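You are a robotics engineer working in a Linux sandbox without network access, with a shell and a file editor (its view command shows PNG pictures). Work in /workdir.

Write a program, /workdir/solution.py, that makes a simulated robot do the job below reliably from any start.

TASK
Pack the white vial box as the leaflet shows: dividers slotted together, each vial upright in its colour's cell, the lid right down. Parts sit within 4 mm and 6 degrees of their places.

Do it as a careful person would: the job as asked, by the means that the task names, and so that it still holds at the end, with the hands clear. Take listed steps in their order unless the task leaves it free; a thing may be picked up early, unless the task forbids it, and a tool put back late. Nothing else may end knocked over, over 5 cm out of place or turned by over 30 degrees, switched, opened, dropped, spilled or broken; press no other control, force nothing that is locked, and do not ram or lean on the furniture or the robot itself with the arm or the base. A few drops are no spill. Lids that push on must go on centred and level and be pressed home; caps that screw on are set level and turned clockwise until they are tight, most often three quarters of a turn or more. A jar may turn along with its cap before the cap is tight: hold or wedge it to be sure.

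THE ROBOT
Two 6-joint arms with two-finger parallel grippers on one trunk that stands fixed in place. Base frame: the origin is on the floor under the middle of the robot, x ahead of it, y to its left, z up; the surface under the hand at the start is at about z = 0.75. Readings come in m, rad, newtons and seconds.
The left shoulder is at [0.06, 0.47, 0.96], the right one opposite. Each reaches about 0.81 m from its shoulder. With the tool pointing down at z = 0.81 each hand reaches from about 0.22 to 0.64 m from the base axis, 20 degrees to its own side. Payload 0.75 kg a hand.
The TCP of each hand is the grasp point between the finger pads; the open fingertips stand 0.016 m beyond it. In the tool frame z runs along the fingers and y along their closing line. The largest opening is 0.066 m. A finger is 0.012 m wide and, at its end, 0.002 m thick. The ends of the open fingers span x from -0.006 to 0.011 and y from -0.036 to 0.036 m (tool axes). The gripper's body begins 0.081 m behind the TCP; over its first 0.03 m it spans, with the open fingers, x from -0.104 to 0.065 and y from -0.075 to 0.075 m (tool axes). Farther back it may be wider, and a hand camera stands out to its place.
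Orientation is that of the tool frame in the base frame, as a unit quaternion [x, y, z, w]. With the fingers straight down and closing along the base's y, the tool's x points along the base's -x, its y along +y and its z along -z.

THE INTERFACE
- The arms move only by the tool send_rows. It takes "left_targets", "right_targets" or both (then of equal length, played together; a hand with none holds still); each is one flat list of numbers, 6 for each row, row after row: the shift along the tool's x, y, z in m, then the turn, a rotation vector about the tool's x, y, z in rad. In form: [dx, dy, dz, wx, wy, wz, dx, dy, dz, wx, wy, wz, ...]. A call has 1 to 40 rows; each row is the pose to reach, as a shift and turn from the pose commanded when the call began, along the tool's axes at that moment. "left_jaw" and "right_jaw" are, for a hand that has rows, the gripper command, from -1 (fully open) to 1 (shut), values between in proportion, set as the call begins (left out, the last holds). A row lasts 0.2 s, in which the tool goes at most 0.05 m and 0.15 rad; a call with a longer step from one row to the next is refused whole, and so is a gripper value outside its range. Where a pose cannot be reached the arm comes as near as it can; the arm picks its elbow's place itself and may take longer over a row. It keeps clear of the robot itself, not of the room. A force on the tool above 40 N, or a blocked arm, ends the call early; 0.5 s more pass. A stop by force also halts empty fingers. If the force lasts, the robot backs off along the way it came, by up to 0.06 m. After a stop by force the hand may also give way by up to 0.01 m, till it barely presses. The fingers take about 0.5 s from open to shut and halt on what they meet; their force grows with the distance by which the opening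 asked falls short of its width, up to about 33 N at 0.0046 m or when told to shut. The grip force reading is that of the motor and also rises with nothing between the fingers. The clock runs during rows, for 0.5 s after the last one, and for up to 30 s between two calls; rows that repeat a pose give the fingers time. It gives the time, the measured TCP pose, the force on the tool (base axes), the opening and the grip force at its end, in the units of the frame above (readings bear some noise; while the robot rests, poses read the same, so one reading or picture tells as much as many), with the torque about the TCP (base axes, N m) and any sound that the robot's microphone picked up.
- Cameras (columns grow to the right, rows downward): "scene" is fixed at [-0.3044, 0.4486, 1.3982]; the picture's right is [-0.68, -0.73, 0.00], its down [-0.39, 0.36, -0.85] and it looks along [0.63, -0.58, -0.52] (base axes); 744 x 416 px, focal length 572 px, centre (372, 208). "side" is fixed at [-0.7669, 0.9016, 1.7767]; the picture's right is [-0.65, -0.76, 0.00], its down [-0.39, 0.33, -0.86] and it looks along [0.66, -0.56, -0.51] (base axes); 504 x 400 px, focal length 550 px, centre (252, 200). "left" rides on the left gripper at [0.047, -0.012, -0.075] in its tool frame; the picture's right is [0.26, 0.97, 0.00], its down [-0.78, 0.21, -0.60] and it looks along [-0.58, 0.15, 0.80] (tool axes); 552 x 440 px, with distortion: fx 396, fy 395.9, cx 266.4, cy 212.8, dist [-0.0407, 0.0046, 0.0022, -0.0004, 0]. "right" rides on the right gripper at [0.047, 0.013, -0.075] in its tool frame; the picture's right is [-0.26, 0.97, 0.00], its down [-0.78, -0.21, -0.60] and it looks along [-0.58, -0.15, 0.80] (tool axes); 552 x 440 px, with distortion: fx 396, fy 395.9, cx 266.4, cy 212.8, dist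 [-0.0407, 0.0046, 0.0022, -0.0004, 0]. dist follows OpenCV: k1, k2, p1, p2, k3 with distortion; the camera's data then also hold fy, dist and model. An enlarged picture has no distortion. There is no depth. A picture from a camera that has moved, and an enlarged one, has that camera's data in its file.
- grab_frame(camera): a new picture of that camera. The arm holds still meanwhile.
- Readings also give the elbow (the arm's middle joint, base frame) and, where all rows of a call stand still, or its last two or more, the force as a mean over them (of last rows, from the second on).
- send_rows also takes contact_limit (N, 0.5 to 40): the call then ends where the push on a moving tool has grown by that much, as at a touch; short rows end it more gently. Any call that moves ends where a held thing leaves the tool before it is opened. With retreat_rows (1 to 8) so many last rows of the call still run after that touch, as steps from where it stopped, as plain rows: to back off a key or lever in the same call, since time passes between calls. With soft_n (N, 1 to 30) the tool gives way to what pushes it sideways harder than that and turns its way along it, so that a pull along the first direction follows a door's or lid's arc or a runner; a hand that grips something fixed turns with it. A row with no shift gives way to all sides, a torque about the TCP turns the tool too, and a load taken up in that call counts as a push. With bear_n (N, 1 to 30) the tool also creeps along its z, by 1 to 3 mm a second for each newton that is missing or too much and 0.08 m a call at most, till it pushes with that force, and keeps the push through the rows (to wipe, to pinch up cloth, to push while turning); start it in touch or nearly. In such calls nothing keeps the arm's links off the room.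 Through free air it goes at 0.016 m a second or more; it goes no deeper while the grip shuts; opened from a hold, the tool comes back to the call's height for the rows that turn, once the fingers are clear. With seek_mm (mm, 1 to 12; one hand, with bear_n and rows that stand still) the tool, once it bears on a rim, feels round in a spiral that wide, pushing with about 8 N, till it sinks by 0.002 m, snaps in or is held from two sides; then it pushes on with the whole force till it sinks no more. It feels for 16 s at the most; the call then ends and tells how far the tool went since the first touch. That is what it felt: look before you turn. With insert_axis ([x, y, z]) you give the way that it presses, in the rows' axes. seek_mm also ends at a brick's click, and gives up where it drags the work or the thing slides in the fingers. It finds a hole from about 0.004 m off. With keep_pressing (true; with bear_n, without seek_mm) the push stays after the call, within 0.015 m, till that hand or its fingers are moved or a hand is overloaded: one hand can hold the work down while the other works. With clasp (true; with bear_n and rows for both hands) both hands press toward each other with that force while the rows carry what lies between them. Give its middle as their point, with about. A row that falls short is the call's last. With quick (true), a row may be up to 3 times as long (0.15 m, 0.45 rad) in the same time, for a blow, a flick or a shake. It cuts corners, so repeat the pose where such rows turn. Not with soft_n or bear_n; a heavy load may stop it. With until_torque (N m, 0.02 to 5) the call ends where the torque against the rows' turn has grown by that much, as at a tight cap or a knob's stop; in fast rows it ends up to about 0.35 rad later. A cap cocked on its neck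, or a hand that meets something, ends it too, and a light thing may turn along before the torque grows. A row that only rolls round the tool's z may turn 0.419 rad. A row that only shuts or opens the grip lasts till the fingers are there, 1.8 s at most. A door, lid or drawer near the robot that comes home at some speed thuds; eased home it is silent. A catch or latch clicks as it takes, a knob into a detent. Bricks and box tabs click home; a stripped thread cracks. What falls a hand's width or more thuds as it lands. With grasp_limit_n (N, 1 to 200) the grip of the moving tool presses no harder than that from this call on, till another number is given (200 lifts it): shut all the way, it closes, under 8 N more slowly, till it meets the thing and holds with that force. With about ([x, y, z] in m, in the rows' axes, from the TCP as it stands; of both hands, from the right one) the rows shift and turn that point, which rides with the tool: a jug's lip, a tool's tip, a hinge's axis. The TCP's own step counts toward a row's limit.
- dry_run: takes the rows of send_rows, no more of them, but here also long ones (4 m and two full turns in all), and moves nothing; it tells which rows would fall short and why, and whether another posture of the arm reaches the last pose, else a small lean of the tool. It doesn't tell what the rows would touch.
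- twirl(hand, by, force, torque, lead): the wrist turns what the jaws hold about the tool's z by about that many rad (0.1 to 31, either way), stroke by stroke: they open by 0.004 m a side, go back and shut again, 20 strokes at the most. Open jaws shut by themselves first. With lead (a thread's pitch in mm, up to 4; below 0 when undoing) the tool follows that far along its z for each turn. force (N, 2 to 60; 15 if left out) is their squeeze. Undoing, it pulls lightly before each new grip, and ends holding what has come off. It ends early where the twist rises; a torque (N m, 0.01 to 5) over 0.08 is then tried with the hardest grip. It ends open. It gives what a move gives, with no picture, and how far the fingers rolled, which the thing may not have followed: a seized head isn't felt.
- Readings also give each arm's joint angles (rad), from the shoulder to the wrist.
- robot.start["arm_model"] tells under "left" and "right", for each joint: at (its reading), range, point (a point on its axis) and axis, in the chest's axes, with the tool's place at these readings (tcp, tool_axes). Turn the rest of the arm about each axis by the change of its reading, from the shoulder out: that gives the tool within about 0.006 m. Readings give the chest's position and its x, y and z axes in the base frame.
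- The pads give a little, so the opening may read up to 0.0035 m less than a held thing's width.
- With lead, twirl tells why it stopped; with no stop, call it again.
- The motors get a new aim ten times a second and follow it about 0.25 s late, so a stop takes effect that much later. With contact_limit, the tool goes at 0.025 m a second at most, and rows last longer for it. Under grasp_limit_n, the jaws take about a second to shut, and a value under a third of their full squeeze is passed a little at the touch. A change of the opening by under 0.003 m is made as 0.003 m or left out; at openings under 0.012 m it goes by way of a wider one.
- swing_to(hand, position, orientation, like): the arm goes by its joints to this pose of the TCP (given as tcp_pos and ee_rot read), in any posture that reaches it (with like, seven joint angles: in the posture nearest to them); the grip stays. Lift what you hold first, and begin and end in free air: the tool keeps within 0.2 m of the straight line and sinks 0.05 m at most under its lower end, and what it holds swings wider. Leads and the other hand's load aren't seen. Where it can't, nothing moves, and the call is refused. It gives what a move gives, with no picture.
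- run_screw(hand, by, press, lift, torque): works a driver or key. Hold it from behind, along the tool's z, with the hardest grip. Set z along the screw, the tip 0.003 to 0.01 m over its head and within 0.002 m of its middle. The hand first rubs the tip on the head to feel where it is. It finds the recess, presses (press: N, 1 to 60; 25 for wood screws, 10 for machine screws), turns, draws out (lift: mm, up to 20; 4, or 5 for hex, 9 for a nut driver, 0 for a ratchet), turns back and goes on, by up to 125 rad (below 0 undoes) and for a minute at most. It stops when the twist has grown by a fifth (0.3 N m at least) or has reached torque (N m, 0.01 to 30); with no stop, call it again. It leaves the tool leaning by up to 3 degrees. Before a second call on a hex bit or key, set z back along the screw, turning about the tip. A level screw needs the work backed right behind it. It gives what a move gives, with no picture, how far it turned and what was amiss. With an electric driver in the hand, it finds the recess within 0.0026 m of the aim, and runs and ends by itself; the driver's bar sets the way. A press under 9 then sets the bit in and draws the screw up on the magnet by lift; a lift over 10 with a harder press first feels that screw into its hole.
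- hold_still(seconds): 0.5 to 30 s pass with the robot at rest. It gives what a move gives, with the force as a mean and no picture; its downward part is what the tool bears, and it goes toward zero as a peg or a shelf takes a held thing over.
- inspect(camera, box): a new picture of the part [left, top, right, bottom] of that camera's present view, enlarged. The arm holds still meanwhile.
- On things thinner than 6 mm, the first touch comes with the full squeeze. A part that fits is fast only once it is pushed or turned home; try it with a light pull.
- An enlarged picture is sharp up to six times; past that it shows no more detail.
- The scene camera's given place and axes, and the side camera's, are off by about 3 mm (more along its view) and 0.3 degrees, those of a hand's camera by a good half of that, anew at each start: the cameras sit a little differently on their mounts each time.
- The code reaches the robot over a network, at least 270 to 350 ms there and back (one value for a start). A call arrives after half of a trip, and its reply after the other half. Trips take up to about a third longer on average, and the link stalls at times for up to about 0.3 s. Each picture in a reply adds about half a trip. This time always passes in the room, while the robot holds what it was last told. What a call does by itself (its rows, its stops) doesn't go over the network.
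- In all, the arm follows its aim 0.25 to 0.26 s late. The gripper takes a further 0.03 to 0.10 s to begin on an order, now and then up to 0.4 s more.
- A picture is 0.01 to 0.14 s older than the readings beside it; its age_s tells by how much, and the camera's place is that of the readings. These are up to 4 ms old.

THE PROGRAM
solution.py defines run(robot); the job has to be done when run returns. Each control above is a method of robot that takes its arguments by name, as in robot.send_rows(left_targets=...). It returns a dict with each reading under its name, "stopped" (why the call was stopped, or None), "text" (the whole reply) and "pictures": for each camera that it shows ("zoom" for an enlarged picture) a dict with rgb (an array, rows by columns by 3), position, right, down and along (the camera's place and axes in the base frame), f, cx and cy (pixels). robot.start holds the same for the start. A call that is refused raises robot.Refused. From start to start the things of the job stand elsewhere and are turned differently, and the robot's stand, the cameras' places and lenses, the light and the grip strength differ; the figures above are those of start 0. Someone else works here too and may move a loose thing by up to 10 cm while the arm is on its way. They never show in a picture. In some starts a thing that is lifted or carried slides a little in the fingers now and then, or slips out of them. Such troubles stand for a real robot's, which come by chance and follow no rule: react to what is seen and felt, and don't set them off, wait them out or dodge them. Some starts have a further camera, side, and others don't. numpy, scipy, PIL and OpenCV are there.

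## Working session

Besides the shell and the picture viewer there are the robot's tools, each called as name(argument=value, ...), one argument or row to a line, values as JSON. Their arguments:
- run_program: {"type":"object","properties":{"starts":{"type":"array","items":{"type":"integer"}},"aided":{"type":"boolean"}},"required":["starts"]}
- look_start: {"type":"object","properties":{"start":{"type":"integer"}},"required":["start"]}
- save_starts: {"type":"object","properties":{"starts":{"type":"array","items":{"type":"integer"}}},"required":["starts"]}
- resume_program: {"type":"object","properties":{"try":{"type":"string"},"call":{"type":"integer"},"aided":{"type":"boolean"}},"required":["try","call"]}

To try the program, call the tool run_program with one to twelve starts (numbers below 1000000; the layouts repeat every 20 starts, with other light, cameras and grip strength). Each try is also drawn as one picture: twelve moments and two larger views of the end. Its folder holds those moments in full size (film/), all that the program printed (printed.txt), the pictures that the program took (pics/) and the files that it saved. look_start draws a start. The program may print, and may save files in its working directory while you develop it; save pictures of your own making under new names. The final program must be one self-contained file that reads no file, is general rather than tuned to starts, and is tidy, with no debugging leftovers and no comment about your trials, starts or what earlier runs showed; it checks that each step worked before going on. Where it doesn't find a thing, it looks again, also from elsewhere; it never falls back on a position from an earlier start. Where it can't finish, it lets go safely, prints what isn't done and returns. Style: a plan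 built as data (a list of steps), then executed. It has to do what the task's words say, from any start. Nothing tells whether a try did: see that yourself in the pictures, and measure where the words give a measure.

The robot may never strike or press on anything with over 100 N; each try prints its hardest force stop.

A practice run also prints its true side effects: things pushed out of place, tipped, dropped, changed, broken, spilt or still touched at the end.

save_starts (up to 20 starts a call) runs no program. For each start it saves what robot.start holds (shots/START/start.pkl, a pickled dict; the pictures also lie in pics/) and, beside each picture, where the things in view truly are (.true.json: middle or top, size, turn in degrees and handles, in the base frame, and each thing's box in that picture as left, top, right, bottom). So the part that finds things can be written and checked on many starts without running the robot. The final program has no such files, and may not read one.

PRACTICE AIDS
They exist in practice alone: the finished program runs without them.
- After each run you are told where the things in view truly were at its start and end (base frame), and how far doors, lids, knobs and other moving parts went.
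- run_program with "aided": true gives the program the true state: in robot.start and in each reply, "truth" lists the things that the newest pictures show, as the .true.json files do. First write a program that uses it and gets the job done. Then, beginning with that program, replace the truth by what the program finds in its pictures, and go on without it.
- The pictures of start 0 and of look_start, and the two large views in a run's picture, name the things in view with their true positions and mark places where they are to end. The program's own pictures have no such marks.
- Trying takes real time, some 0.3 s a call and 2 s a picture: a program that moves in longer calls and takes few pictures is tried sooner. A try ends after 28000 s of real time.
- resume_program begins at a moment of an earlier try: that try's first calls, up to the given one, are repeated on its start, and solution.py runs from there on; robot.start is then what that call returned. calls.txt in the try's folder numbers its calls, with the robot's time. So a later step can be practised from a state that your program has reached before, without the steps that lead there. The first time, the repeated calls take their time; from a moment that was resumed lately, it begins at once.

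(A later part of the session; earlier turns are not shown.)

View /workdir/runs/041_start65/film.png

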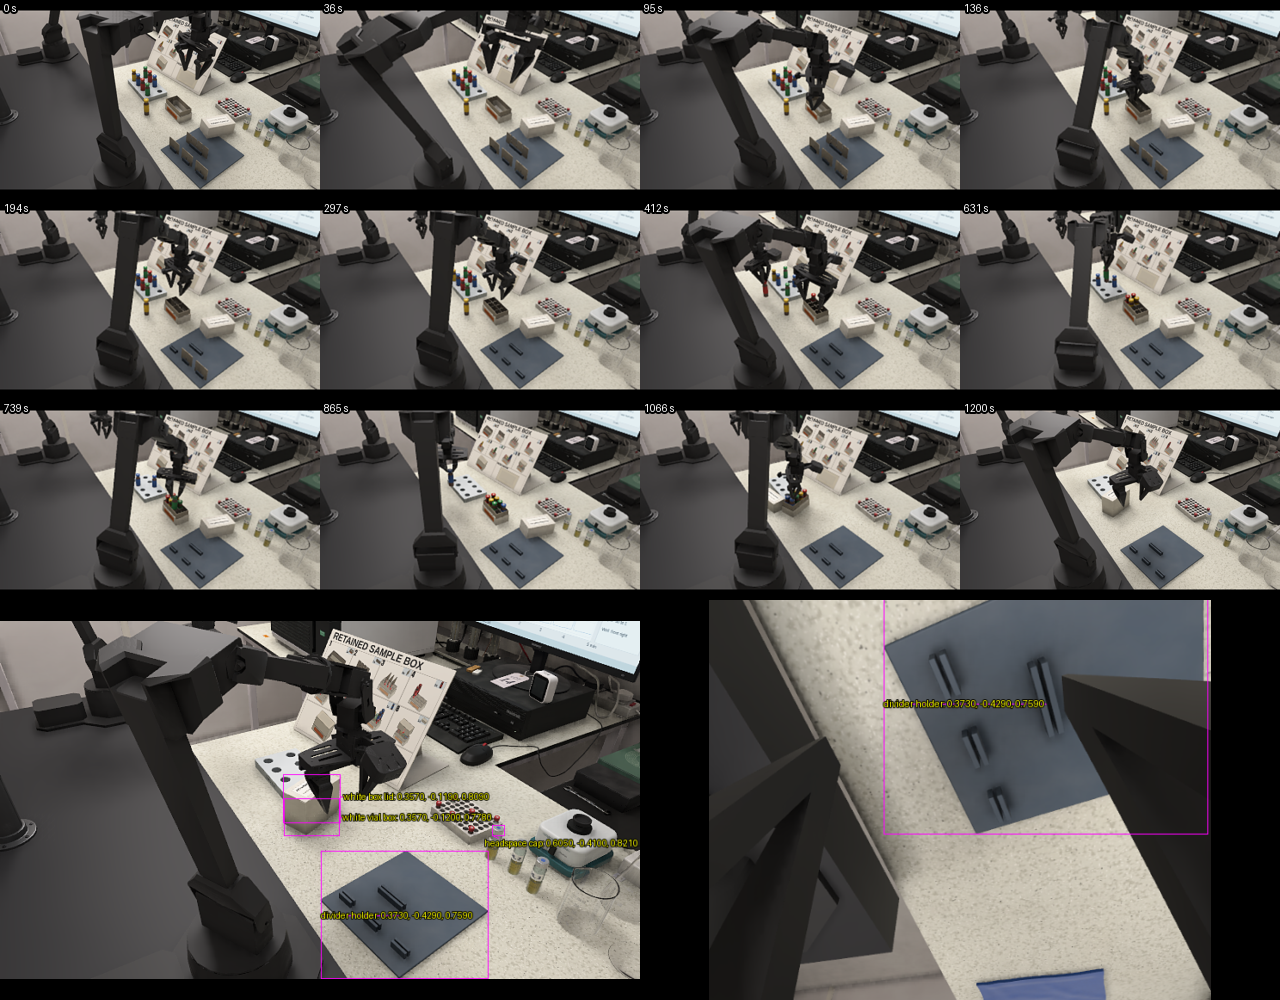

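```bash
cd /workdir/runs/041_start65 && grep -n "====\|PRINT\|STOPPED\|SOUND" log.txt | tail -20; awk '/==== lid/{f=1} f' log.txt | head -150 | cut -c1-190
```

```text
11:[ 50    82] ==== find the vials
29:[ 50    82] ==== draw the box near
30:[ 50    82] ==== long divider
65:[ 83   143] ==== short divider 1
100:[115   194] ==== short divider 2
136:[147   245] ==== short divider 3
173:[179   297] ==== red vial 1
234:[233   380] ==== red vial 2
303:[295   478] ==== yellow vial 1
342:[326   526] ==== yellow vial 2
405:[382   613] ==== green vial 1
444:[413   658] ==== green vial 2
510:[472   752] ==== blue vial 1
576:[531   844] ==== blue vial 2
637:[585   925] ==== dividers square
651:[588   931] ==== lid
669:[607   970] PRINT lid: the lid came down on something
685:[623   998] PRINT lid: the box is not where it was
860:[739  1196] ==== hands clear
862:[740  1200] PRINT The box is packed.
[588   931] ==== lid
[589   936]   move r [ 461. -364.  863.] lean 21 miss [-0.7 -1.  -1.3] [-0.  -0.2 -0.3] gap 65.8
[591   938]   o62 r lid  [-0.   1.8  0.7  0.1  0.5 -0.4] ev 0.66 weak 0.71 n [101  35   0]
[592   940]   move r [ 490. -375.  837.] lean 21 miss [-1.3 -0.6  0.3] [-0.2 -0.2 -0.2] gap 65.8
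[593   942]   glide z 66.7 miss [ 0.1  0.3 -0.4] rot [-0.2 -0.2 -0.2] F [1.3 0.  2.4]
[594   943]   glide z 58.8 miss [-0.1  0.   0.5] rot [-0.3 -0.2 -0.2] F [-0.2  0.7  1.6]
[595   945]   glide z 49.0 miss [-0.2  0.  -0.7] rot [-0.4 -0.3  0.2] F [1.8 0.4 3. ]
[596   946]   glide z 39.2 miss [0.4 0.4 1.2] rot [-0.2 -0.3  0.1] F [ 1.2 -0.1  2.3]
[597   948]   grip r 0 -> 60.8 14.7
[598   950]   move r [ 482. -372.  827.] lean 22 miss [0.3 0.5 1.3] [ 0.1 -0.1 -0.2] gap 60.8
[599   951]   move r [ 482. -373.  900.] lean 22 miss [ 0.8 -0.8  1. ] [-0.3 -0.1  0.1] gap 60.8
[601   961]   move r [282. -57. 896.] lean 24 miss [1.8 0.4 0.2] [-0.1  0.3  0.4] gap 60.8
[603   962]   o63 r lid HELD [-1.6  0.2 -4.2  0.3  0.6 -0.1] ev 0.53 weak 0.22 n [113  35   0]
[603   962]   o63 r lid HELD [-3.2  0.2 -4.3  0.3  0.6 -0.1] ev 0.65 weak 0.62 n [111  35   0]
[604   965]   move r [289. -59. 832.] lean 24 miss [-1.4 -1.9 -1.4] [ 0.1 -0.3  0.4] gap 60.8
[605   966]   glide z 27.6 miss [-2.4 -3.1 -3.6] rot [ 0.9 -0.7  0.6] F [2.5 3.1 5.4]
[606   968]   glide z 16.6 miss [0.4 0.8 0.4] rot [ 0.7 -0.8  0.8] F [1.2 3.  4.5]
[607   970]   glide z 14.6 miss [ 0.5 -0.5 -5.6] rot [ 0.8 -1.1  0.5] F [-1.  -4.2 15.2]
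[607   970] PRINT lid: the lid came down on something
[608   972]   move r [281. -60. 902.] lean 25 miss [-0.5  0.3  0.3] [-0.3  0.2  0.2] gap 60.8
[609   973]   move r [282. -60. 901.] lean 24 miss [-0.1  0.4  0.1] [-0.3  0.1  0.3] gap 60.8
[611   974]   o64 r lid HELD [ 2.6 -0.1  0.  -0.2 -2.6  0.4] ev 0.18 weak 0.13 n [112  35   0]
[611   974]   o64 r lid HELD [ 13.   -0.    1.5  -0.  -18.1   1. ] ev 0.66 weak 0.52 n [114  35   0]
[612   980]   move r [291. -61. 828.] lean 42 miss [-1.9 -0.5  0.3] [ 0.3 -0.1  0.2] gap 60.8
[613   981]   glide z 24.3 miss [ 0.9 -0.7 -0.3] rot [ 0.2 -0.   0.3] F [1.6 1.2 1.7]
[614   983]   glide z 16.2 miss [0.1 0.1 0.8] rot [ 0.2 -0.1  0.4] F [1.6 0.2 2.2]
[615   984]   glide z 10.0 miss [ 0.9  0.2 -1. ] rot [ 0.  -0.2  0.5] F [1.  0.5 2. ]
[616   986]   glide z 1.9 miss [2.1 0.8 1.1] rot [-0.2 -0.   0.5] F [-0.5 -0.5  1.8]
[617   987]   glide z -0.9 miss [ 2.   1.  -0.1] rot [-0.2 -0.1  0.6] F [-2.7 -2.1  4.5]
[618   988]   grip r 66.0 -> 66.0 0.0
[619   990]   move r [281. -62. 824.] lean 42 miss [-0.1 -0.7  0.7] [-0.  -0.1  0.1] gap 66.0
[620   991]   move r [281. -62. 863.] lean 42 miss [0.4 0.3 0.3] [ 0.2 -0.1  0.1] gap 66.0
[621   997]   move r [ 391. -221.  884.] lean 20 miss [0.7 0.9 3.6] [-0.1  0.1  0. ] gap 66.0
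[623   998]   o65 r box  [-0.3  3.3  0.  -0.  -0.  -1.1] ev 0.02 weak 0.02 n [192  12  11]
[623   998] PRINT lid: the box is not where it was
[623   998] SEARCH find_box
[632  1013]      box None [ 359.2 -123.5  749.8] -159 0.02
[632  1013]      stand None [393.3  35.9 750. ] 89 0.63
[632  1013]      holder None [ 371.  -433.5  749.3] -83 0.58
[632  1013]      lid None [278. -49. 750.] -79 0.66
[632  1013]      long None [ 359.4 -123.4  752.8] -159 0.26
[632  1013]      short None [ 359.6 -123.3  752.9] -69 0.2
[632  1013]      short None [ 334.4 -133.2  752.9] -69 0.33
[632  1013]      short None [ 384.5 -113.6  752.8] -69 0.0
[632  1013]      vial yellow [ 377.1 -131.   753. ] -114 0.54
[632  1013]      vial green [ 351.7 -140.5  753. ] -114 0.55
[632  1013]      vial blue [ 326.3 -150.1  753. ] -24 0.57
[632  1013]      vial yellow [ 366.6 -105.7  753. ] -114 0.49
[632  1013]      vial blue [ 316.7 -125.5  753.1] -24 0.55
[632  1013]      vial red [ 402.9 -121.4  752.9] -24 0.55
[632  1013]      vial red [392.6 -95.7 752.9] -24 0.61
[632  1013]      vial green [ 342.2 -115.5  753. ] -24 0.58
[633  1028]   move r [ 353. -116.  884.] lean 20 miss [-0.8  2.  -0.5] [-0.3  0.5 -0.1] gap 66.0
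[635  1030]   o66 r box  [ 0.8  0.9 -0.1 -0.   0.   0.1] ev 0.66 weak 0.50 n [143  18   5]
[635  1030]   o66 r vial  [-0.3  0.2  0.1  0.   0.1 -0. ] ev 0.56 weak 0.58 n [35 36  9]
[635  1030]   o66 r vial  [ 0.1 -0.2  0.   0.   0.  -0. ] ev 0.62 weak 0.69 n [36 35  8]
[635  1030]   o66 r vial  [-0.8 -0.9  0.1  0.2 -0.2 -0. ] ev 0.52 weak 0.55 n [26 32  7]
[635  1030]   o66 r vial  [-1.1  0.8  0.1 -0.3  0.  -0. ] ev 0.57 weak 0.61 n [41 35  5]
[635  1030]   o66 r vial  [ 0.  -1.6  0.2  0.3 -0.2  0. ] ev 0.64 weak 0.72 n [37 37 10]
[635  1030]   o66 r vial  [ 0.1 -0.6 -0.  -0.  -0.1  0. ] ev 0.54 weak 0.54 n [33 33  8]
[635  1030]   o66 r vial  [ 0.1 -0.1  0.  -0.  -0.1 -0. ] ev 0.59 weak 0.64 n [21 25  4]
[635  1030]   o66 r vial  [ 0.9  1.4 -0.  -0.1  0.2 -0. ] ev 0.67 weak 0.75 n [38 34  2]
[635  1030] INSIDE o66 x -0.6 swing -7.3
[635  1030] INSIDE o66 x 26.8 swing -7.2
[635  1030] INSIDE o66 x -27.7 swing -1.7
[636  1035]   move r [ 352. -139.  866.] lean 0 miss [ 0.3 -0.7 -0.4] [-0.2  0.1 -0.1] gap 66.0
[638  1037]   o67 r vial  [-0.6  0.2  0.2  0.   0.2 -0. ] ev 0.62 weak 0.68 n [37 38 11]
[639  1039]   move r [ 358. -141.  864.] lean 0 miss [-0.5  0.7 -1.4] [-0.  -0.1 -0. ] gap 36.0
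[640  1040]   glide z 91.2 miss [-0.1 -0.2  0.2] rot [-0.1  0.1  0.1] F [0.7 0.1 2. ]
[641  1042]   glide z 83.7 miss [ 0.2 -1.   0.7] rot [-0.  -0.1  0.1] F [0.2 0.5 2.5]
[642  1043]   glide z 76.7 miss [ 1.1 -0.  -0.1] rot [-0.  -0.1  0.1] F [0.  1.1 1.5]
[643  1045]   glide z 71.7 miss [ 0.5 -0.6  0.2] rot [-0.  -0.1  0.1] F [-0.7  1.4  2.6]
[644  1046]   grip r 0 -> 19.0 30.5
[645  1048]   move r [ 354. -138.  837.] lean 0 miss [1.7 0.1 0.7] [0.1 0.1 0.3] gap 19.0
[646  1049]   grip r 31.5 -> 31.9 0.0
[647  1051]   move r [ 354. -138.  858.] lean 0 miss [0.  1.  1.9] [-0.  -0.2 -0. ] gap 31.9
[648  1052]   move r [ 353. -139.  866.] lean 0 miss [0.8 1.  1.8] [-0. -0. -0.] gap 31.9
[649  1055]   move r [ 368. -103.  884.] lean 20 miss [0.  2.  1.2] [-0.3  0.1  0.2] gap 65.9
[651  1057]   o68 r box  [ 0.3  0.1 -0.   0.  -0.   0.1] ev 0.69 weak 0.46 n [140  11   3]
[651  1057]   o68 r vial  [-0.1  0.2  0.1 -0.  -0.1  0. ] ev 0.57 weak 0.61 n [35 34  8]
[651  1057]   o68 r vial  [ 1.  -1.4  0.1  0.1  0.1  0. ] ev 0.56 weak 0.61 n [36 33  6]
[651  1057]   o68 r vial  [ 0.2  0.2  0.  -0.1 -0.1 -0. ] ev 0.52 weak 0.51 n [22 18  3]
[651  1057]   o68 r vial  [-0.2  0.1  0.1 -0.1 -0.1  0. ] ev 0.55 weak 0.58 n [36 35  4]
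[651  1057]   o68 r vial  [ 0.5  0.  -0.  -0.1 -0.2  0. ] ev 0.53 weak 0.64 n [13 19  7]
[651  1057]   o68 r vial  [ 0.1  0.3  0.  -0.  -0.  -0. ] ev 0.54 weak 0.54 n [30 31  7]
[651  1057]   o68 r vial  [ 0.1  0.2  0.1 -0.1 -0.   0. ] ev 0.56 weak 0.62 n [32 32  5]
[651  1057]   o68 r vial  [ 0.3  0.4  0.   0.1 -0.1 -0. ] ev 0.67 weak 0.74 n [41 35  2]
[651  1057] INSIDE o68 x -1.0 swing -2.6
[651  1057] INSIDE o68 x 26.5 swing -7.0
[651  1057] INSIDE o68 x -27.9 swing -0.7
[652  1060]   move r [ 327. -153.  866.] lean 0 miss [-0.9 -2.2 -1.9] [-0.  -0.1  0.2] gap 65.9
[654  1062]   o69 r vial  [ 0.2 -0.3  0.1  0.2  0.1  0. ] ev 0.55 weak 0.61 n [34 35  6]
[655  1064]   move r [ 334. -155.  864.] lean 0 miss [-0.4  0.1 -0.9] [ 0.3  0.1 -0.2] gap 35.9
[656  1066]   glide z 90.9 miss [-0.5  0.   0.3] rot [ 0.3  0.1 -0.3] F [1.2 0.2 1.9]
[657  1067]   glide z 83.0 miss [ 0.8 -0.1  1.3] rot [ 0.1  0.2 -0.2] F [ 0.  -0.2  1.5]
[658  1069]   glide z 76.9 miss [ 0.2 -1.  -0.4] rot [ 0.3  0.1 -0.1] F [1.8 0.9 2.9]
[659  1070]   glide z 71.6 miss [ 0.3 -0.7  0.2] rot [ 0.3  0.1 -0.1] F [0.  0.7 2.4]
[660  1071]   grip r 0 -> 19.0 30.9
[661  1073]   move r [ 330. -153.  838.] lean 0 miss [ 1.7 -1.1  0.3] [-0.1 -0.1  0.2] gap 19.0
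[662  1074]   grip r 31.5 -> 31.9 0.0
[663  1076]   move r [ 330. -154.  858.] lean 0 miss [0.1 0.2 1.2] [-0.1 -0.1  0.1] gap 31.9
[664  1077]   move r [ 330. -154.  866.] lean 0 miss [0.3 0.2 1.1] [-0.  0. -0.] gap 31.9
[665  1080]   move r [ 362. -108.  895.] lean 0 miss [ 0.6  0.3 -0.1] [ 0.1 -0.2  0.2] gap 65.9
[667  1081]   o70 r box  [-0.3 -0.2 -0.2 -0.  -0.  -0.1] ev 0.70 weak 0.53 n [156  20   9]
[667  1081]   o70 r vial  [ 0.2 -0.2 -0.   0.   0.  -0. ] ev 0.58 weak 0.64 n [30 30  9]
[667  1081]   o70 r vial  [-0.1  0.2 -0.1 -0.1 -0.1 -0. ] ev 0.60 weak 0.67 n [31 30  6]
[667  1081]   o70 r vial  [-0.3 -1.  -0.2  0.2 -0.1 -0. ] ev 0.55 weak 0.60 n [33 30  5]
[667  1081]   o70 r vial  [ 0.1 -0.1  0.2  0.2  0.1  0. ] ev 0.59 weak 0.65 n [34 35  7]
[667  1081]   o70 r vial  [-0.1 -0.1 -0.1 -0.  -0.1 -0. ] ev 0.64 weak 0.72 n [37 37 11]
[667  1081]   o70 r vial  [-0.1 -0.3 -0.1 -0.  -0.  -0. ] ev 0.57 weak 0.59 n [28 31  6]
[667  1081]   o70 r vial  [-0.1 -0.2 -0.   0.  -0.1 -0. ] ev 0.58 weak 0.64 n [33 34  7]
[667  1081]   o70 r vial  [-0.1 -0.2  0.1  0.  -0.1  0. ] ev 0.56 weak 0.60 n [34 35  6]
[667  1081] INSIDE o70 x -0.8 swing -2.6
[667  1081] INSIDE o70 x 26.7 swing -7.0
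[667  1081] INSIDE o70 x -27.7 swing -0.6
[668  1084]   move r [ 328. -153.  866.] lean 0 miss [-0.6 -0.3 -0.7] [-0.1  0.1 -0. ] gap 65.9
[670  1086]   o71 r vial  [ 0.2  0.1 -0.   0.1  0.1 -0. ] ev 0.57 weak 0.64 n [35 36  6]
[671  1088]   move r [ 334. -155.  864.] lean 0 miss [ 0.2  0.2 -0.5] [0.2 0.1 0.1] gap 35.9
[672  1090]   glide z 91.1 miss [-0.8 -0.3  0.3] rot [ 0.2  0.1 -0. ] F [ 1.4 -0.6  3.2]
[673  1091]   glide z 83.6 miss [-0.1  0.2  0.8] rot [0.2 0.1 0.1] F [ 0.  -0.5  1.7]
[674  1092]   glide z 77.4 miss [-0.7 -0.2 -0.7] rot [0.2 0.1 0.1] F [0.9 0.2 3.1]
[675  1094]   glide z 72.4 miss [ 0.   0.7 -0.5] rot [ 0.3  0.1 -0. ] F [0.7 0.5 2.9]
[676  1095]   grip r 0 -> 19.0 31.3
[677  1097]   move r [ 330. -153.  838.] lean 0 miss [0.6 1.2 0.5] [-0.2  0.2 -0. ] gap 19.0
[678  1098]   grip r 31.5 -> 31.9 0.1
[679  1100]   move r [ 331. -154.  859.] lean 0 miss [-0.1  1.1  1.2] [-0.   0.  -0.2] gap 31.9
[680  1101]   move r [ 331. -156.  866.] lean 0 miss [0.6 0.7 1.3] [-0.  0. -0.] gap 31.9
[681  1104]   move r [ 348. -114.  895.] lean 0 miss [0.7 0.6 0.7] [ 0.1 -0.   0. ] gap 65.9
[683  1106]   o72 r box  [-0.2  0.4 -0.2  0.   0.   0.1] ev 0.76 weak 0.62 n [177  20  11]
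[683  1106]   o72 r vial  [ 0.1 -0.1 -0.   0.   0.   0. ] ev 0.56 weak 0.63 n [30 30  9]
[683  1106]   o72 r vial  [-0.1  0.2 -0.  -0.  -0.   0. ] ev 0.60 weak 0.67 n [29 28  6]
[683  1106]   o72 r vial  [-0.4  0.4 -0.2 -0.  -0.   0. ] ev 0.55 weak 0.58 n [30 27  4]
[683  1106]   o72 r vial  [0.1 0.  0.2 0.2 0.1 0. ] ev 0.58 weak 0.66 n [34 36  7]
[683  1106]   o72 r vial  [-0.1 -0.1 -0.  -0.  -0.1 -0. ] ev 0.62 weak 0.67 n [35 35 10]
[683  1106]   o72 r vial  [-0.1 -0.2 -0.   0.  -0.   0. ] ev 0.52 weak 0.53 n [13 22  3]
[683  1106]   o72 r vial  [-0.1 -0.2 -0.   0.  -0.1  0. ] ev 0.54 weak 0.60 n [30 26  7]
[683  1106]   o72 r vial  [-0.  -0.1  0.1 -0.  -0.1 -0. ] ev 0.55 weak 0.59 n [34 35  6]
[683  1106] INSIDE o72 x -0.6 swing -2.8
[683  1106] INSIDE o72 x 26.7 swing -6.3
[683  1106] INSIDE o72 x -27.6 swing -0.6
[684  1109]   move r [ 330. -154.  866.] lean 0 miss [ 0.2 -0.8 -1. ] [ 0.2  0.3 -0.1] gap 65.9
[686  1111]   o73 r vial  [ 0.5  0.3  0.  -0.   0.1  0. ] ev 0.58 weak 0.64 n [36 36  9]
[687  1113]   move r [ 336. -156.  864.] lean 0 miss [-0.1 -0.6 -1. ] [0.1 0.1 0.1] gap 35.9
[688  1114]   glide z 90.9 miss [-1.2  1.5  0.4] rot [0.  0.1 0.1] F [1.  0.2 3.2]
[689  1116]   glide z 83.6 miss [ 0.9 -1.4  0.7] rot [0.1 0.1 0.1] F [1.2 0.8 1.7]
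[690  1118]   move r [ 336. -156.  864.] lean 0 miss [-0.7  0.1 -0.1] [-0.  -0.1  0.1] gap 35.9
[691  1120]   glide z 91.2 miss [-0.6 -0.3  0.1] rot [-0.  -0.1  0.1] F [ 1.3 -0.3  2.7]
[692  1121]   glide z 84.7 miss [ 0.7 -0.2 -0.4] rot [ 0.1 -0.   0.1] F [0.2 1.2 2.4]
[693  1123]   glide z 75.9 miss [0.5 0.  0.7] rot [ 0.1 -0.   0.1] F [0.5 1.8 1.8]
[694  1124]   glide z 72.5 miss [ 0.3 -0.2 -0.7] rot [-0.  -0.1  0.1] F [-0.6  0.3  0.9]
```

```bash
cd /workdir/runs/041_start65 && python3 - <<'E'
import cv2,numpy as np
ims=[cv2.imread(f'o{n}.jpg') for n in (61,62,63,64,65,66)]
ims=[cv2.resize(i,(552,440)) for i in ims]
cv2.imwrite('/workdir/v/m65.png',np.vstack([np.hstack(ims[:3]),np.hstack(ims[3:])]))
E
sed -n '586,626p' calls.txt | cut -c1-170; ls pics | tail -40 | head -30
```

```text
586 929.1 s send_rows
587 930.6 s hold_still
588 930.9 s inspect
589 935.9 s send_rows
590 937.5 s hold_still
591 937.8 s inspect
592 940.0 s send_rows
593 941.5 s send_rows
594 943.3 s send_rows
595 944.7 s send_rows
596 946.2 s send_rows
597 947.6 s send_rows
598 949.5 s send_rows
599 951.1 s send_rows
600 956.4 s send_rows
601 960.6 s send_rows
602 962.2 s hold_still
603 962.5 s inspect
604 965.0 s send_rows
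605 966.5 s send_rows
606 968.5 s send_rows
607 970.0 s send_rows
608 971.8 s send_rows
609 972.9 s send_rows
610 974.4 s hold_still
611 974.7 s inspect
612 979.8 s send_rows
613 981.2 s send_rows
614 983.1 s send_rows
615 984.3 s send_rows
616 985.6 s send_rows
617 986.7 s send_rows
618 988.0 s send_rows
619 990.0 s send_rows
620 991.4 s send_rows
621 996.8 s send_rows
622 998.3 s hold_still
623 998.7 s inspect
624 1001.3 s swing_to
625 1002.9 s hold_still
626 1003.2 s inspect
643_zoom.json
643_zoom.png
646_zoom.json
646_zoom.png
659_zoom.json
659_zoom.png
667_zoom.json
667_zoom.png
679_zoom.json
679_zoom.png
682_zoom.json
682_zoom.png
685_zoom.json
685_zoom.png
689_zoom.json
689_zoom.png
692_zoom.json
692_zoom.png
695_zoom.json
695_zoom.png
708_zoom.json
708_zoom.png
711_zoom.json
711_zoom.png
725_zoom.json
725_zoom.png
728_zoom.json
728_zoom.png
741_zoom.json
741_zoom.png
```

View /workdir/v/m65.png

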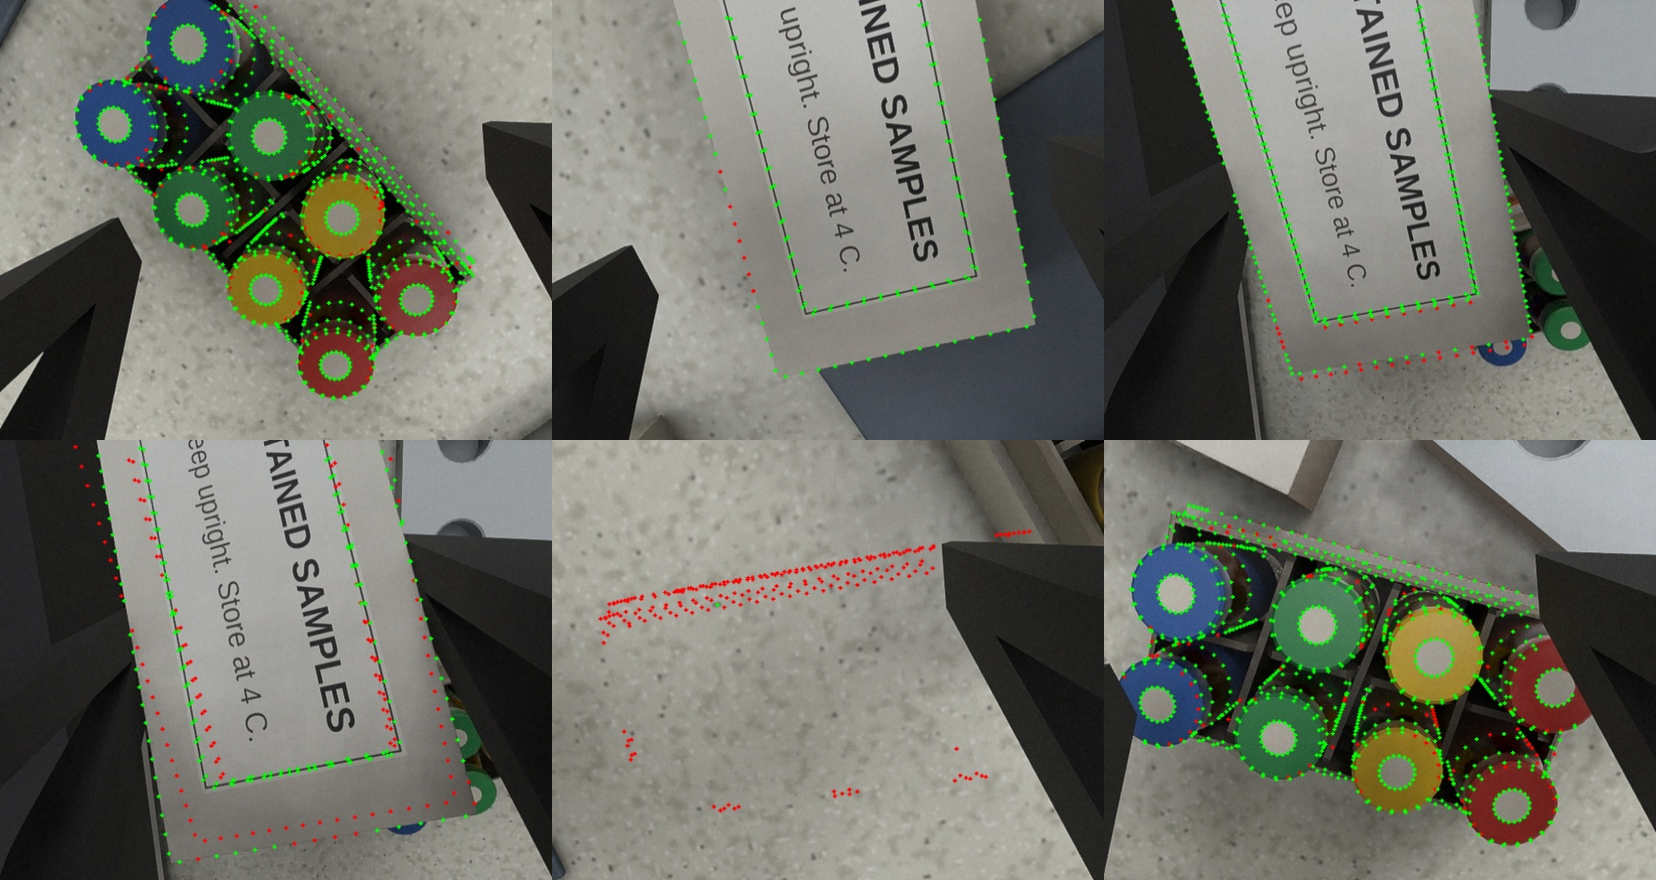

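```bash
cd /workdir && cat src/60_handling.py
```

```text
# ---------------------------------------------------------------- taking things and putting them down

NO_TURN, HALF_TURNS, DIAGONALS, ANY_TURNS = ([turn(z=yaw * DEG) for yaw in yaws]
                                             for yaws in ((0,), (0, 180), range(45, 360, 90), range(0, 360, 20)))
TIPS, PADS = np.array([(Hand.PAD, 0, Hand.TIP), (Hand.PAD, 0, 10)]) * MM
HELD_FLAT, HELD_ROUND = spread((1, 0.25), 1, (0.5, 3), 0.4), spread((1.5, 0.6), 1.5, (0.7, 3), 0)


def pinch(x, z, tilt=0):
    """The tool's pose on a thing with the fingertips at x and z (mm), leaning about the closing line (degrees)."""
    return shift(x * MM, 0, z * MM) @ turn(y=tilt * DEG) @ DOWN @ shift(*-TIPS)


@dataclasses.dataclass
class Grip:
    """How a kind of thing is held. Lengths are in mm."""

    tools: list          # the tool's poses on it, the best one first
    turns: list          # turns about its axis that leave it the same
    depth: float         # how far the fingers reach down its sides
    width: float
    opening: float
    within: float        # how well the open fingers have to be centred
    force: float
    play: np.ndarray     # how far it may shift and turn between the pads


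TILTS = (0, 12, -12, 24, -24)
GRIPS = {LONG: Grip([pinch(-40.5, 39)], HALF_TURNS, 11, 2.1, 14, 1.5, 200, HELD_FLAT),
         SHORT: Grip([pinch(-13.5, 39)], HALF_TURNS, 11, 2.1, 14, 1.5, 200, HELD_FLAT),
         VIAL: Grip([pinch(0, 68.5, tilt) for tilt in TILTS], ANY_TURNS, 9.5, 20.5, 36, 1.2, 200, HELD_ROUND),
         LYING: Grip([shift(x * MM) @ way @ pinch(0, 5, tilt) for tilt in TILTS for x in (0, 14, -14, -30, 35)
                      for way in HALF_TURNS], NO_TURN, 17, 21.8, 32, 1.5, 200, HELD_FLAT),
         LID: Grip([pinch(0, 35, tilt) for tilt in TILTS], HALF_TURNS, 16, 61.8, 66, 0.7, 15, HELD_FLAT),
         BOX: Grip([way @ pinch(x, 41, tilt) for tilt in TILTS for x in (0, 30, -30) for way in HALF_TURNS], NO_TURN,
                   15, 56.2, 66, 1.5, 10, HELD_FLAT)}
ASLANT = turn(z=np.pi) @ pinch(-3, 7.5, -45)    # on a lying vial, from its cap's end


def overhead(place):
    """The pose straight above a thing's place at which it passes over the others."""
    return shift(z=OVERHEAD - place[2, 3]) @ place


def holds(arm, body):
    return -4 < arm.gap / MM - GRIPS[body.shape].width < 2.5


class Handler(Bench):

    # looking closely

    def picture(self, arm, bodies):
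        """A picture of what the hand leaves free of the bodies."""
        eye = (arm.place @ arm.mount)[:3, 3]
        points = np.concatenate([body.outline(eye) for body in bodies])
        return arm.look(points[~hidden(points, eye, arm.hand, 2 * MM)], 20)

    def fit_load(self, view):
        """Finds how the load sits in the fingers; where it has slid far, by a wider search."""
        for body in self.on(view.arm.hand):
            doubt = pivoted(GRIPS[body.shape].play, apply(inv(body.place), PADS))
            guesses = [Body(body.shape, body.place, body.parent) for _ in range(2)]
            for guess, width in zip(guesses, (1, 2.5)):
                fit([view], {guess: doubt * width}, tries=100)
            body.place = guesses[int(evidence(guesses[1]) > evidence(guesses[0]) + 0.05)].place

    def observe(self, arm, body, doubts, seen=()):
        """Fits a thing and the hand's load to a close picture; if need be, to a wide one and a close one again."""
        before = {other: other.place for other in doubts}
        for close in (True, False, True):
            view = self.picture(arm, [body, *self.on(arm.hand)]) if close else arm.look()
            self.fit_load(view)
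            fit([view], {other: doubt * (1 if close or other.parent else 2.5) for other, doubt in doubts.items()},
                seen, self.around(body))
            if close and evidence(body) > 0.33 and (body.shape not in (BOX, LID) or weakest(body) > 0.3):
                return
            while before:
                other, other.place = before.popitem()
        self.miss(body)

    def sight_box(self, arm):
        self.box.place = levelled(self.box.place)
        doubts = {card: spread(0.3, 0.4, 0.5, 2 if card.shape is SHORT else 0.2)
                  for card in self.dividers if card.parent is self.box}
        self.observe(arm, self.box, {self.box: spread(2.5, 1, 0.3, 2), **doubts})

    def sight_vial(self, arm, vial):
        view = arm.look(vial.corners(), 45)
        top = apply(vial.world(), UP * VIAL.HEIGHT * MM)
        found = [point for colour, point in caps(view, top[2])
                 if colour == vial.colour and np.linalg.norm(point - top) < 15 * MM]
        if not found:
            self.miss(vial)
        vial.place = vial.place @ shift(*(found[0] - top) @ vial.world()[:3, :3])
        fit([view], {vial: spread(1.5, 1, 0.7)}, hiding=self.around(vial))

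    def sight(self, arm, body):
        """Finds the exact place of a thing under the hand."""
        if body is self.box:
            self.sight_box(arm)
        elif body.shape is VIAL:
            self.sight_vial(arm, body)
        elif body.parent is self.holder:
            self.holder.place = levelled(self.holder.place)
            doubts = {self.holder: spread(3, 1, 0.3, 1.5), body: spread((2, 0.3), 0.2, (1, 0.2), 0.4)}
            self.observe(arm, body, doubts, self.on(self.holder))
        else:
            self.observe(arm, body, {body: LYING_DOUBT if body.shape is LYING else spread(3, 2, 2, 2)})

    def in_sight(self, arm, goal, body):
        """How many stretches of edge along its x and along its y the box, or a thing in it, would show from a pose."""
        eye, hand = (goal @ arm.mount)[:3, 3], Body(arm.hand.shape if self.load(arm) else hand_shape(arm.OPEN), goal)
        points, along, _ = body.shape.outline(apply(inv(body.world()), eye))
        points, loads = apply(body.world(), points), [Body(load.shape, load.place, hand) for load in self.on(arm.hand)]
        free = (np.abs(arm.pixels(points, goal) - arm.size / 2) < arm.size / 2 - 8).all(1)
        for other in (hand, *loads, *self.on(self.box), self.box):
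            free[free] = ~hidden(points[free], eye, other, -0.1 * MM if other is body else 1.5 * MM)
        return (np.abs(along[free, :2]) > 1e-4).sum(0)

    def blindness(self, arm, goal):
        """The cost, like an effort, of how little the camera would see of the box from a pose."""
        return 15 / (self.in_sight(arm, goal, self.box).min() + 5)

    # choosing how

    def easiest(self, arm, body, place=None, turns=None, tools=None):
        """The least effort with which an arm holds a thing at a place and above it; the turn and tool pose for that."""
        grip, place = GRIPS[body.shape], body.world() if place is None else place
        turns, tools = turns or grip.turns, tools or ([inv(body.place)] if body.parent is arm.hand else grip.tools)
        hand = hand_shape(grip.opening * MM)
        others = [other for other in self.things() if body not in chain(other) and not self.carrier(other)]
        blocks = [(other.shape, inv(other.world())) for other in others if other.shape in (STAND, LID)]
        edges = np.concatenate([other.outline() for other in others])
        edges = edges[np.linalg.norm(edges - place[:3, 3], axis=1) < 0.25]
        best = np.inf, turns[0], tools[0]
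        for tool in tools:
            aside = np.linalg.norm(apply(tool, TIPS)[:2] - apply(tools[0], TIPS)[:2])
            cost = 1.8 * np.sqrt(lean(inv(tools[0]) @ tool)) + 5 * aside
            for way in turns if cost < best[0] else ():
                goal = place @ way @ tool
                room = min([hand.distance(apply(inv(goal), edges))]
                           + [shape.distance(apply(back @ goal, hand.vertices)) for shape, back in blocks]) / MM
                cramp = (TRUNK - apply(goal, hand.vertices)[:, ::2]).min(1).max() / MM
                effort = cost + 0.12 * (max(6 - room, 0) + max(cramp, 0)) + 0.5 * max(1.5 - room, 0)
                if room > -2.5 and effort < best[0]:
                    effort += arm.effort(overhead(place @ way) @ tool, goal)
                    best = min(best, (effort, way, tool), key=lambda option: option[0])
        return best

    def work_area(self):
        """The least and greatest x between the trunk or the bench's front edge and the clutter at its back."""
        return max(0.205, self.stand.place[0, 3] - 0.195), self.stand.place[0, 3] + 0.1

    def free_points(self, least):
        """The points of the table that have that much room about them, and how much each has."""
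        points, (near, far) = grid_points(shift(0.34, 0, TABLE), 12 * MM, 85).reshape(-1, 3), self.work_area()
        points = points[(points[:, 0] > near + least / 2) & (points[:, 0] < far - least / 2)]
        room = np.min([clearance(points, body) for body in self.on(None)], axis=0)
        return points[room > least], room[room > least]

    def has_room(self, shape, place):
        """Whether a thing at a place would lie within the work area and clear of the others."""
        points = apply(place, shape.outline()[0])
        return (points[:, 0].min() > self.work_area()[0]
                and all(clearance(points, body).min() > 10 * MM for body in self.on(None)))

    # moving things

    def descend(self, arm, goals, point):
        """Glides through the goals; tells how far it stays above the last, or above one where it is held up."""
        for goal in goals:
            short = -arm.glide(goal, point)[2]
            if short > 3.5 * MM and not arm.held_up(goal, point):
                short = -arm.glide(goal, point)[2]
            if short > 3.5 * MM:
                break
        return short + goal[2, 3] - goals[-1][2, 3]

    def hover(self, arm, body, tools=None):
        """Brings the open hand over a thing and looks at it; tells the tool's pose for taking it."""
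        effort, way, tool = self.easiest(arm, body, tools=tools)
        if effort == np.inf:
            self.miss(body, f"is out of the {arm.side} hand's reach")
        body.place = body.place @ way
        goal = body.world() @ tool
        self.travel(arm, goal @ shift(z=(OVERHEAD - apply(goal, TIPS)[2]) / goal[2, 2]), arm.OPEN)
        self.sight(arm, body)
        return tool

    def grasp(self, arm, body, tools=None):
        grip, tool = GRIPS[body.shape], self.hover(arm, body, tools)
        above, halfway, goal = (body.world() @ shift(z=height * MM) @ tool
                                for height in (grip.depth + 3, grip.depth / 2, 0))
        arm.settle(above, TIPS, grip.within * MM, gap=grip.opening * MM)
        if self.descend(arm, [halfway, goal], TIPS) > 3.5 * MM:
            raise Trouble(f"the fingers came down on {body} or on something beside it")
        arm.grip(0, grip.force)
        if not holds(arm, body):
            raise Trouble(f"the fingers missed {body}")
        offset = to_step(inv(body.world()) @ arm.place @ inv(tool)) * (1, 0, 1, 0, 1, 0)
        body.home = body.parent, body.place
        body.parent, body.place = arm.hand, inv(from_step(offset) @ tool)
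        if body.home[0] is self.holder:
            self.holder.place = body.world() @ inv(body.home[1])

    def pick(self, arm, body, tools=None):
        self.grasp(arm, body, tools)
        arm.move(shift(z=25 * MM) @ arm.place, pace=0.006)
        self.rise(arm)
        self.check_hold(arm)

    def check_hold(self, arm):
        if not holds(arm, self.load(arm)):
            raise Trouble(f"{self.load(arm)} has slipped out of the fingers")

    def bring(self, arm, seat, turns, offsets):
        """Carries the load over its seat in the box and looks at both; tells that seat, turned the easiest way."""
        body, options = self.load(arm), []
        for way in turns:
            effort = self.easiest(arm, body, self.box.place @ seat, [way])[0]
            for offset in offsets if effort < np.inf else ():
                goal = offset @ overhead(self.box.place @ seat @ way) @ inv(body.place)
                if arm.effort(goal) < effort + 1:
                    options.append((effort + self.blindness(arm, goal), way, goal))
        if not options:
            raise Trouble("the box is out of reach")
        _, way, goal = min(options, key=lambda option: option[0])
        self.travel(arm, goal)
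        self.check_hold(arm)
        self.sight_box(arm)
        return seat @ way

    def put(self, arm, place, parent=None):
        """Carries the load to a place outside the box, lowers it until it stands and lets go."""
        body = self.load(arm)
        self.travel(arm, overhead(place) @ inv(body.place))
        self.check_hold(arm)
        self.fit_load(self.picture(arm, [body]))
        for aside in (0, 0.7, -0.7, 1.4, -1.4) if parent else (0,):
            goal, foot = place @ shift(y=aside * MM) @ inv(body.place), body.place[:3, 3]
            arm.settle(shift(z=17 * MM) @ goal, foot, (0.6 if parent else 2.5) * MM)
            if self.descend(arm, [shift(z=height * MM) @ goal for height in (9, 3, -1)], foot) < 5 * MM:
                self.release(arm, parent)
                body.place = body.home[1] if parent else levelled(body.place, place[2, 3])
                return
        raise Trouble(f"{body} came down on something")

    def release(self, arm, parent=None):
        body = self.load(arm)
        self.check_hold(arm)
        body.attach(parent)
        arm.grip(min((GRIPS[body.shape].width + 11) * MM, arm.OPEN))
        arm.move(shift(z=(GRIPS[body.shape].depth + 12) * MM) @ arm.place, pace=0.006)
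        self.rise(arm)

    def put_aside(self, arm):
        """Frees a hand: a divider goes back between its rails, anything else on the table."""
        body = self.load(arm)
        if body in self.dividers:
            self.put(arm, self.holder.place @ body.home[1], self.holder)
        elif body:
            self.put_within_reach(arm)

    def put_within_reach(self, arm):
        """Stands the load on the bare table, where the right hand can take it from above."""
        body = self.load(arm)
        points, room = self.free_points(body.shape.span[1, 1] + 13 * MM)
        own, right = (np.linalg.norm((points - one.shoulder)[:, :2], axis=1) for one in (arm, self.right))
        cost = (np.maximum(0.05 - room, 0) + np.maximum(own - 0.52, 0) + 2 * np.maximum(right - 0.52, 0)
                + 0.05 * np.linalg.norm(points - (0.28, -0.05, TABLE), axis=1)
                + 0.04 * arm.whim * arm.dice.random(len(points)))

        def spots():
            for k in np.argsort(cost)[:150]:
                if turns := [way for way in ANY_TURNS if self.has_room(body.shape, shift(*points[k]) @ way)]:
                    effort, way, _ = self.easiest(arm, body, shift(*points[k]), turns)
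                    yield -effort - 20 * (cost[k] - cost.min()), shift(*points[k]) @ way
        spot = best_of(spots(), -np.inf, -1.2)
        if spot is None:
            raise Trouble(f"there is no free place for {body}")
        self.put(arm, spot)

    def free_hands(self):
        """Brings the hands up, and notes what they have lost."""
        for arm in self.arms:
            body = self.load(arm)
            if body and not holds(arm, body):
                body.parent, body.place = body.home if body in self.dividers else (None, levelled(body.world()))
                self.astray.append(body)
            if not self.load(arm) and arm.gap < arm.OPEN - 3 * MM:
                arm.grip(min(arm.gap + 8 * MM, arm.OPEN))
            self.rise(arm)
```

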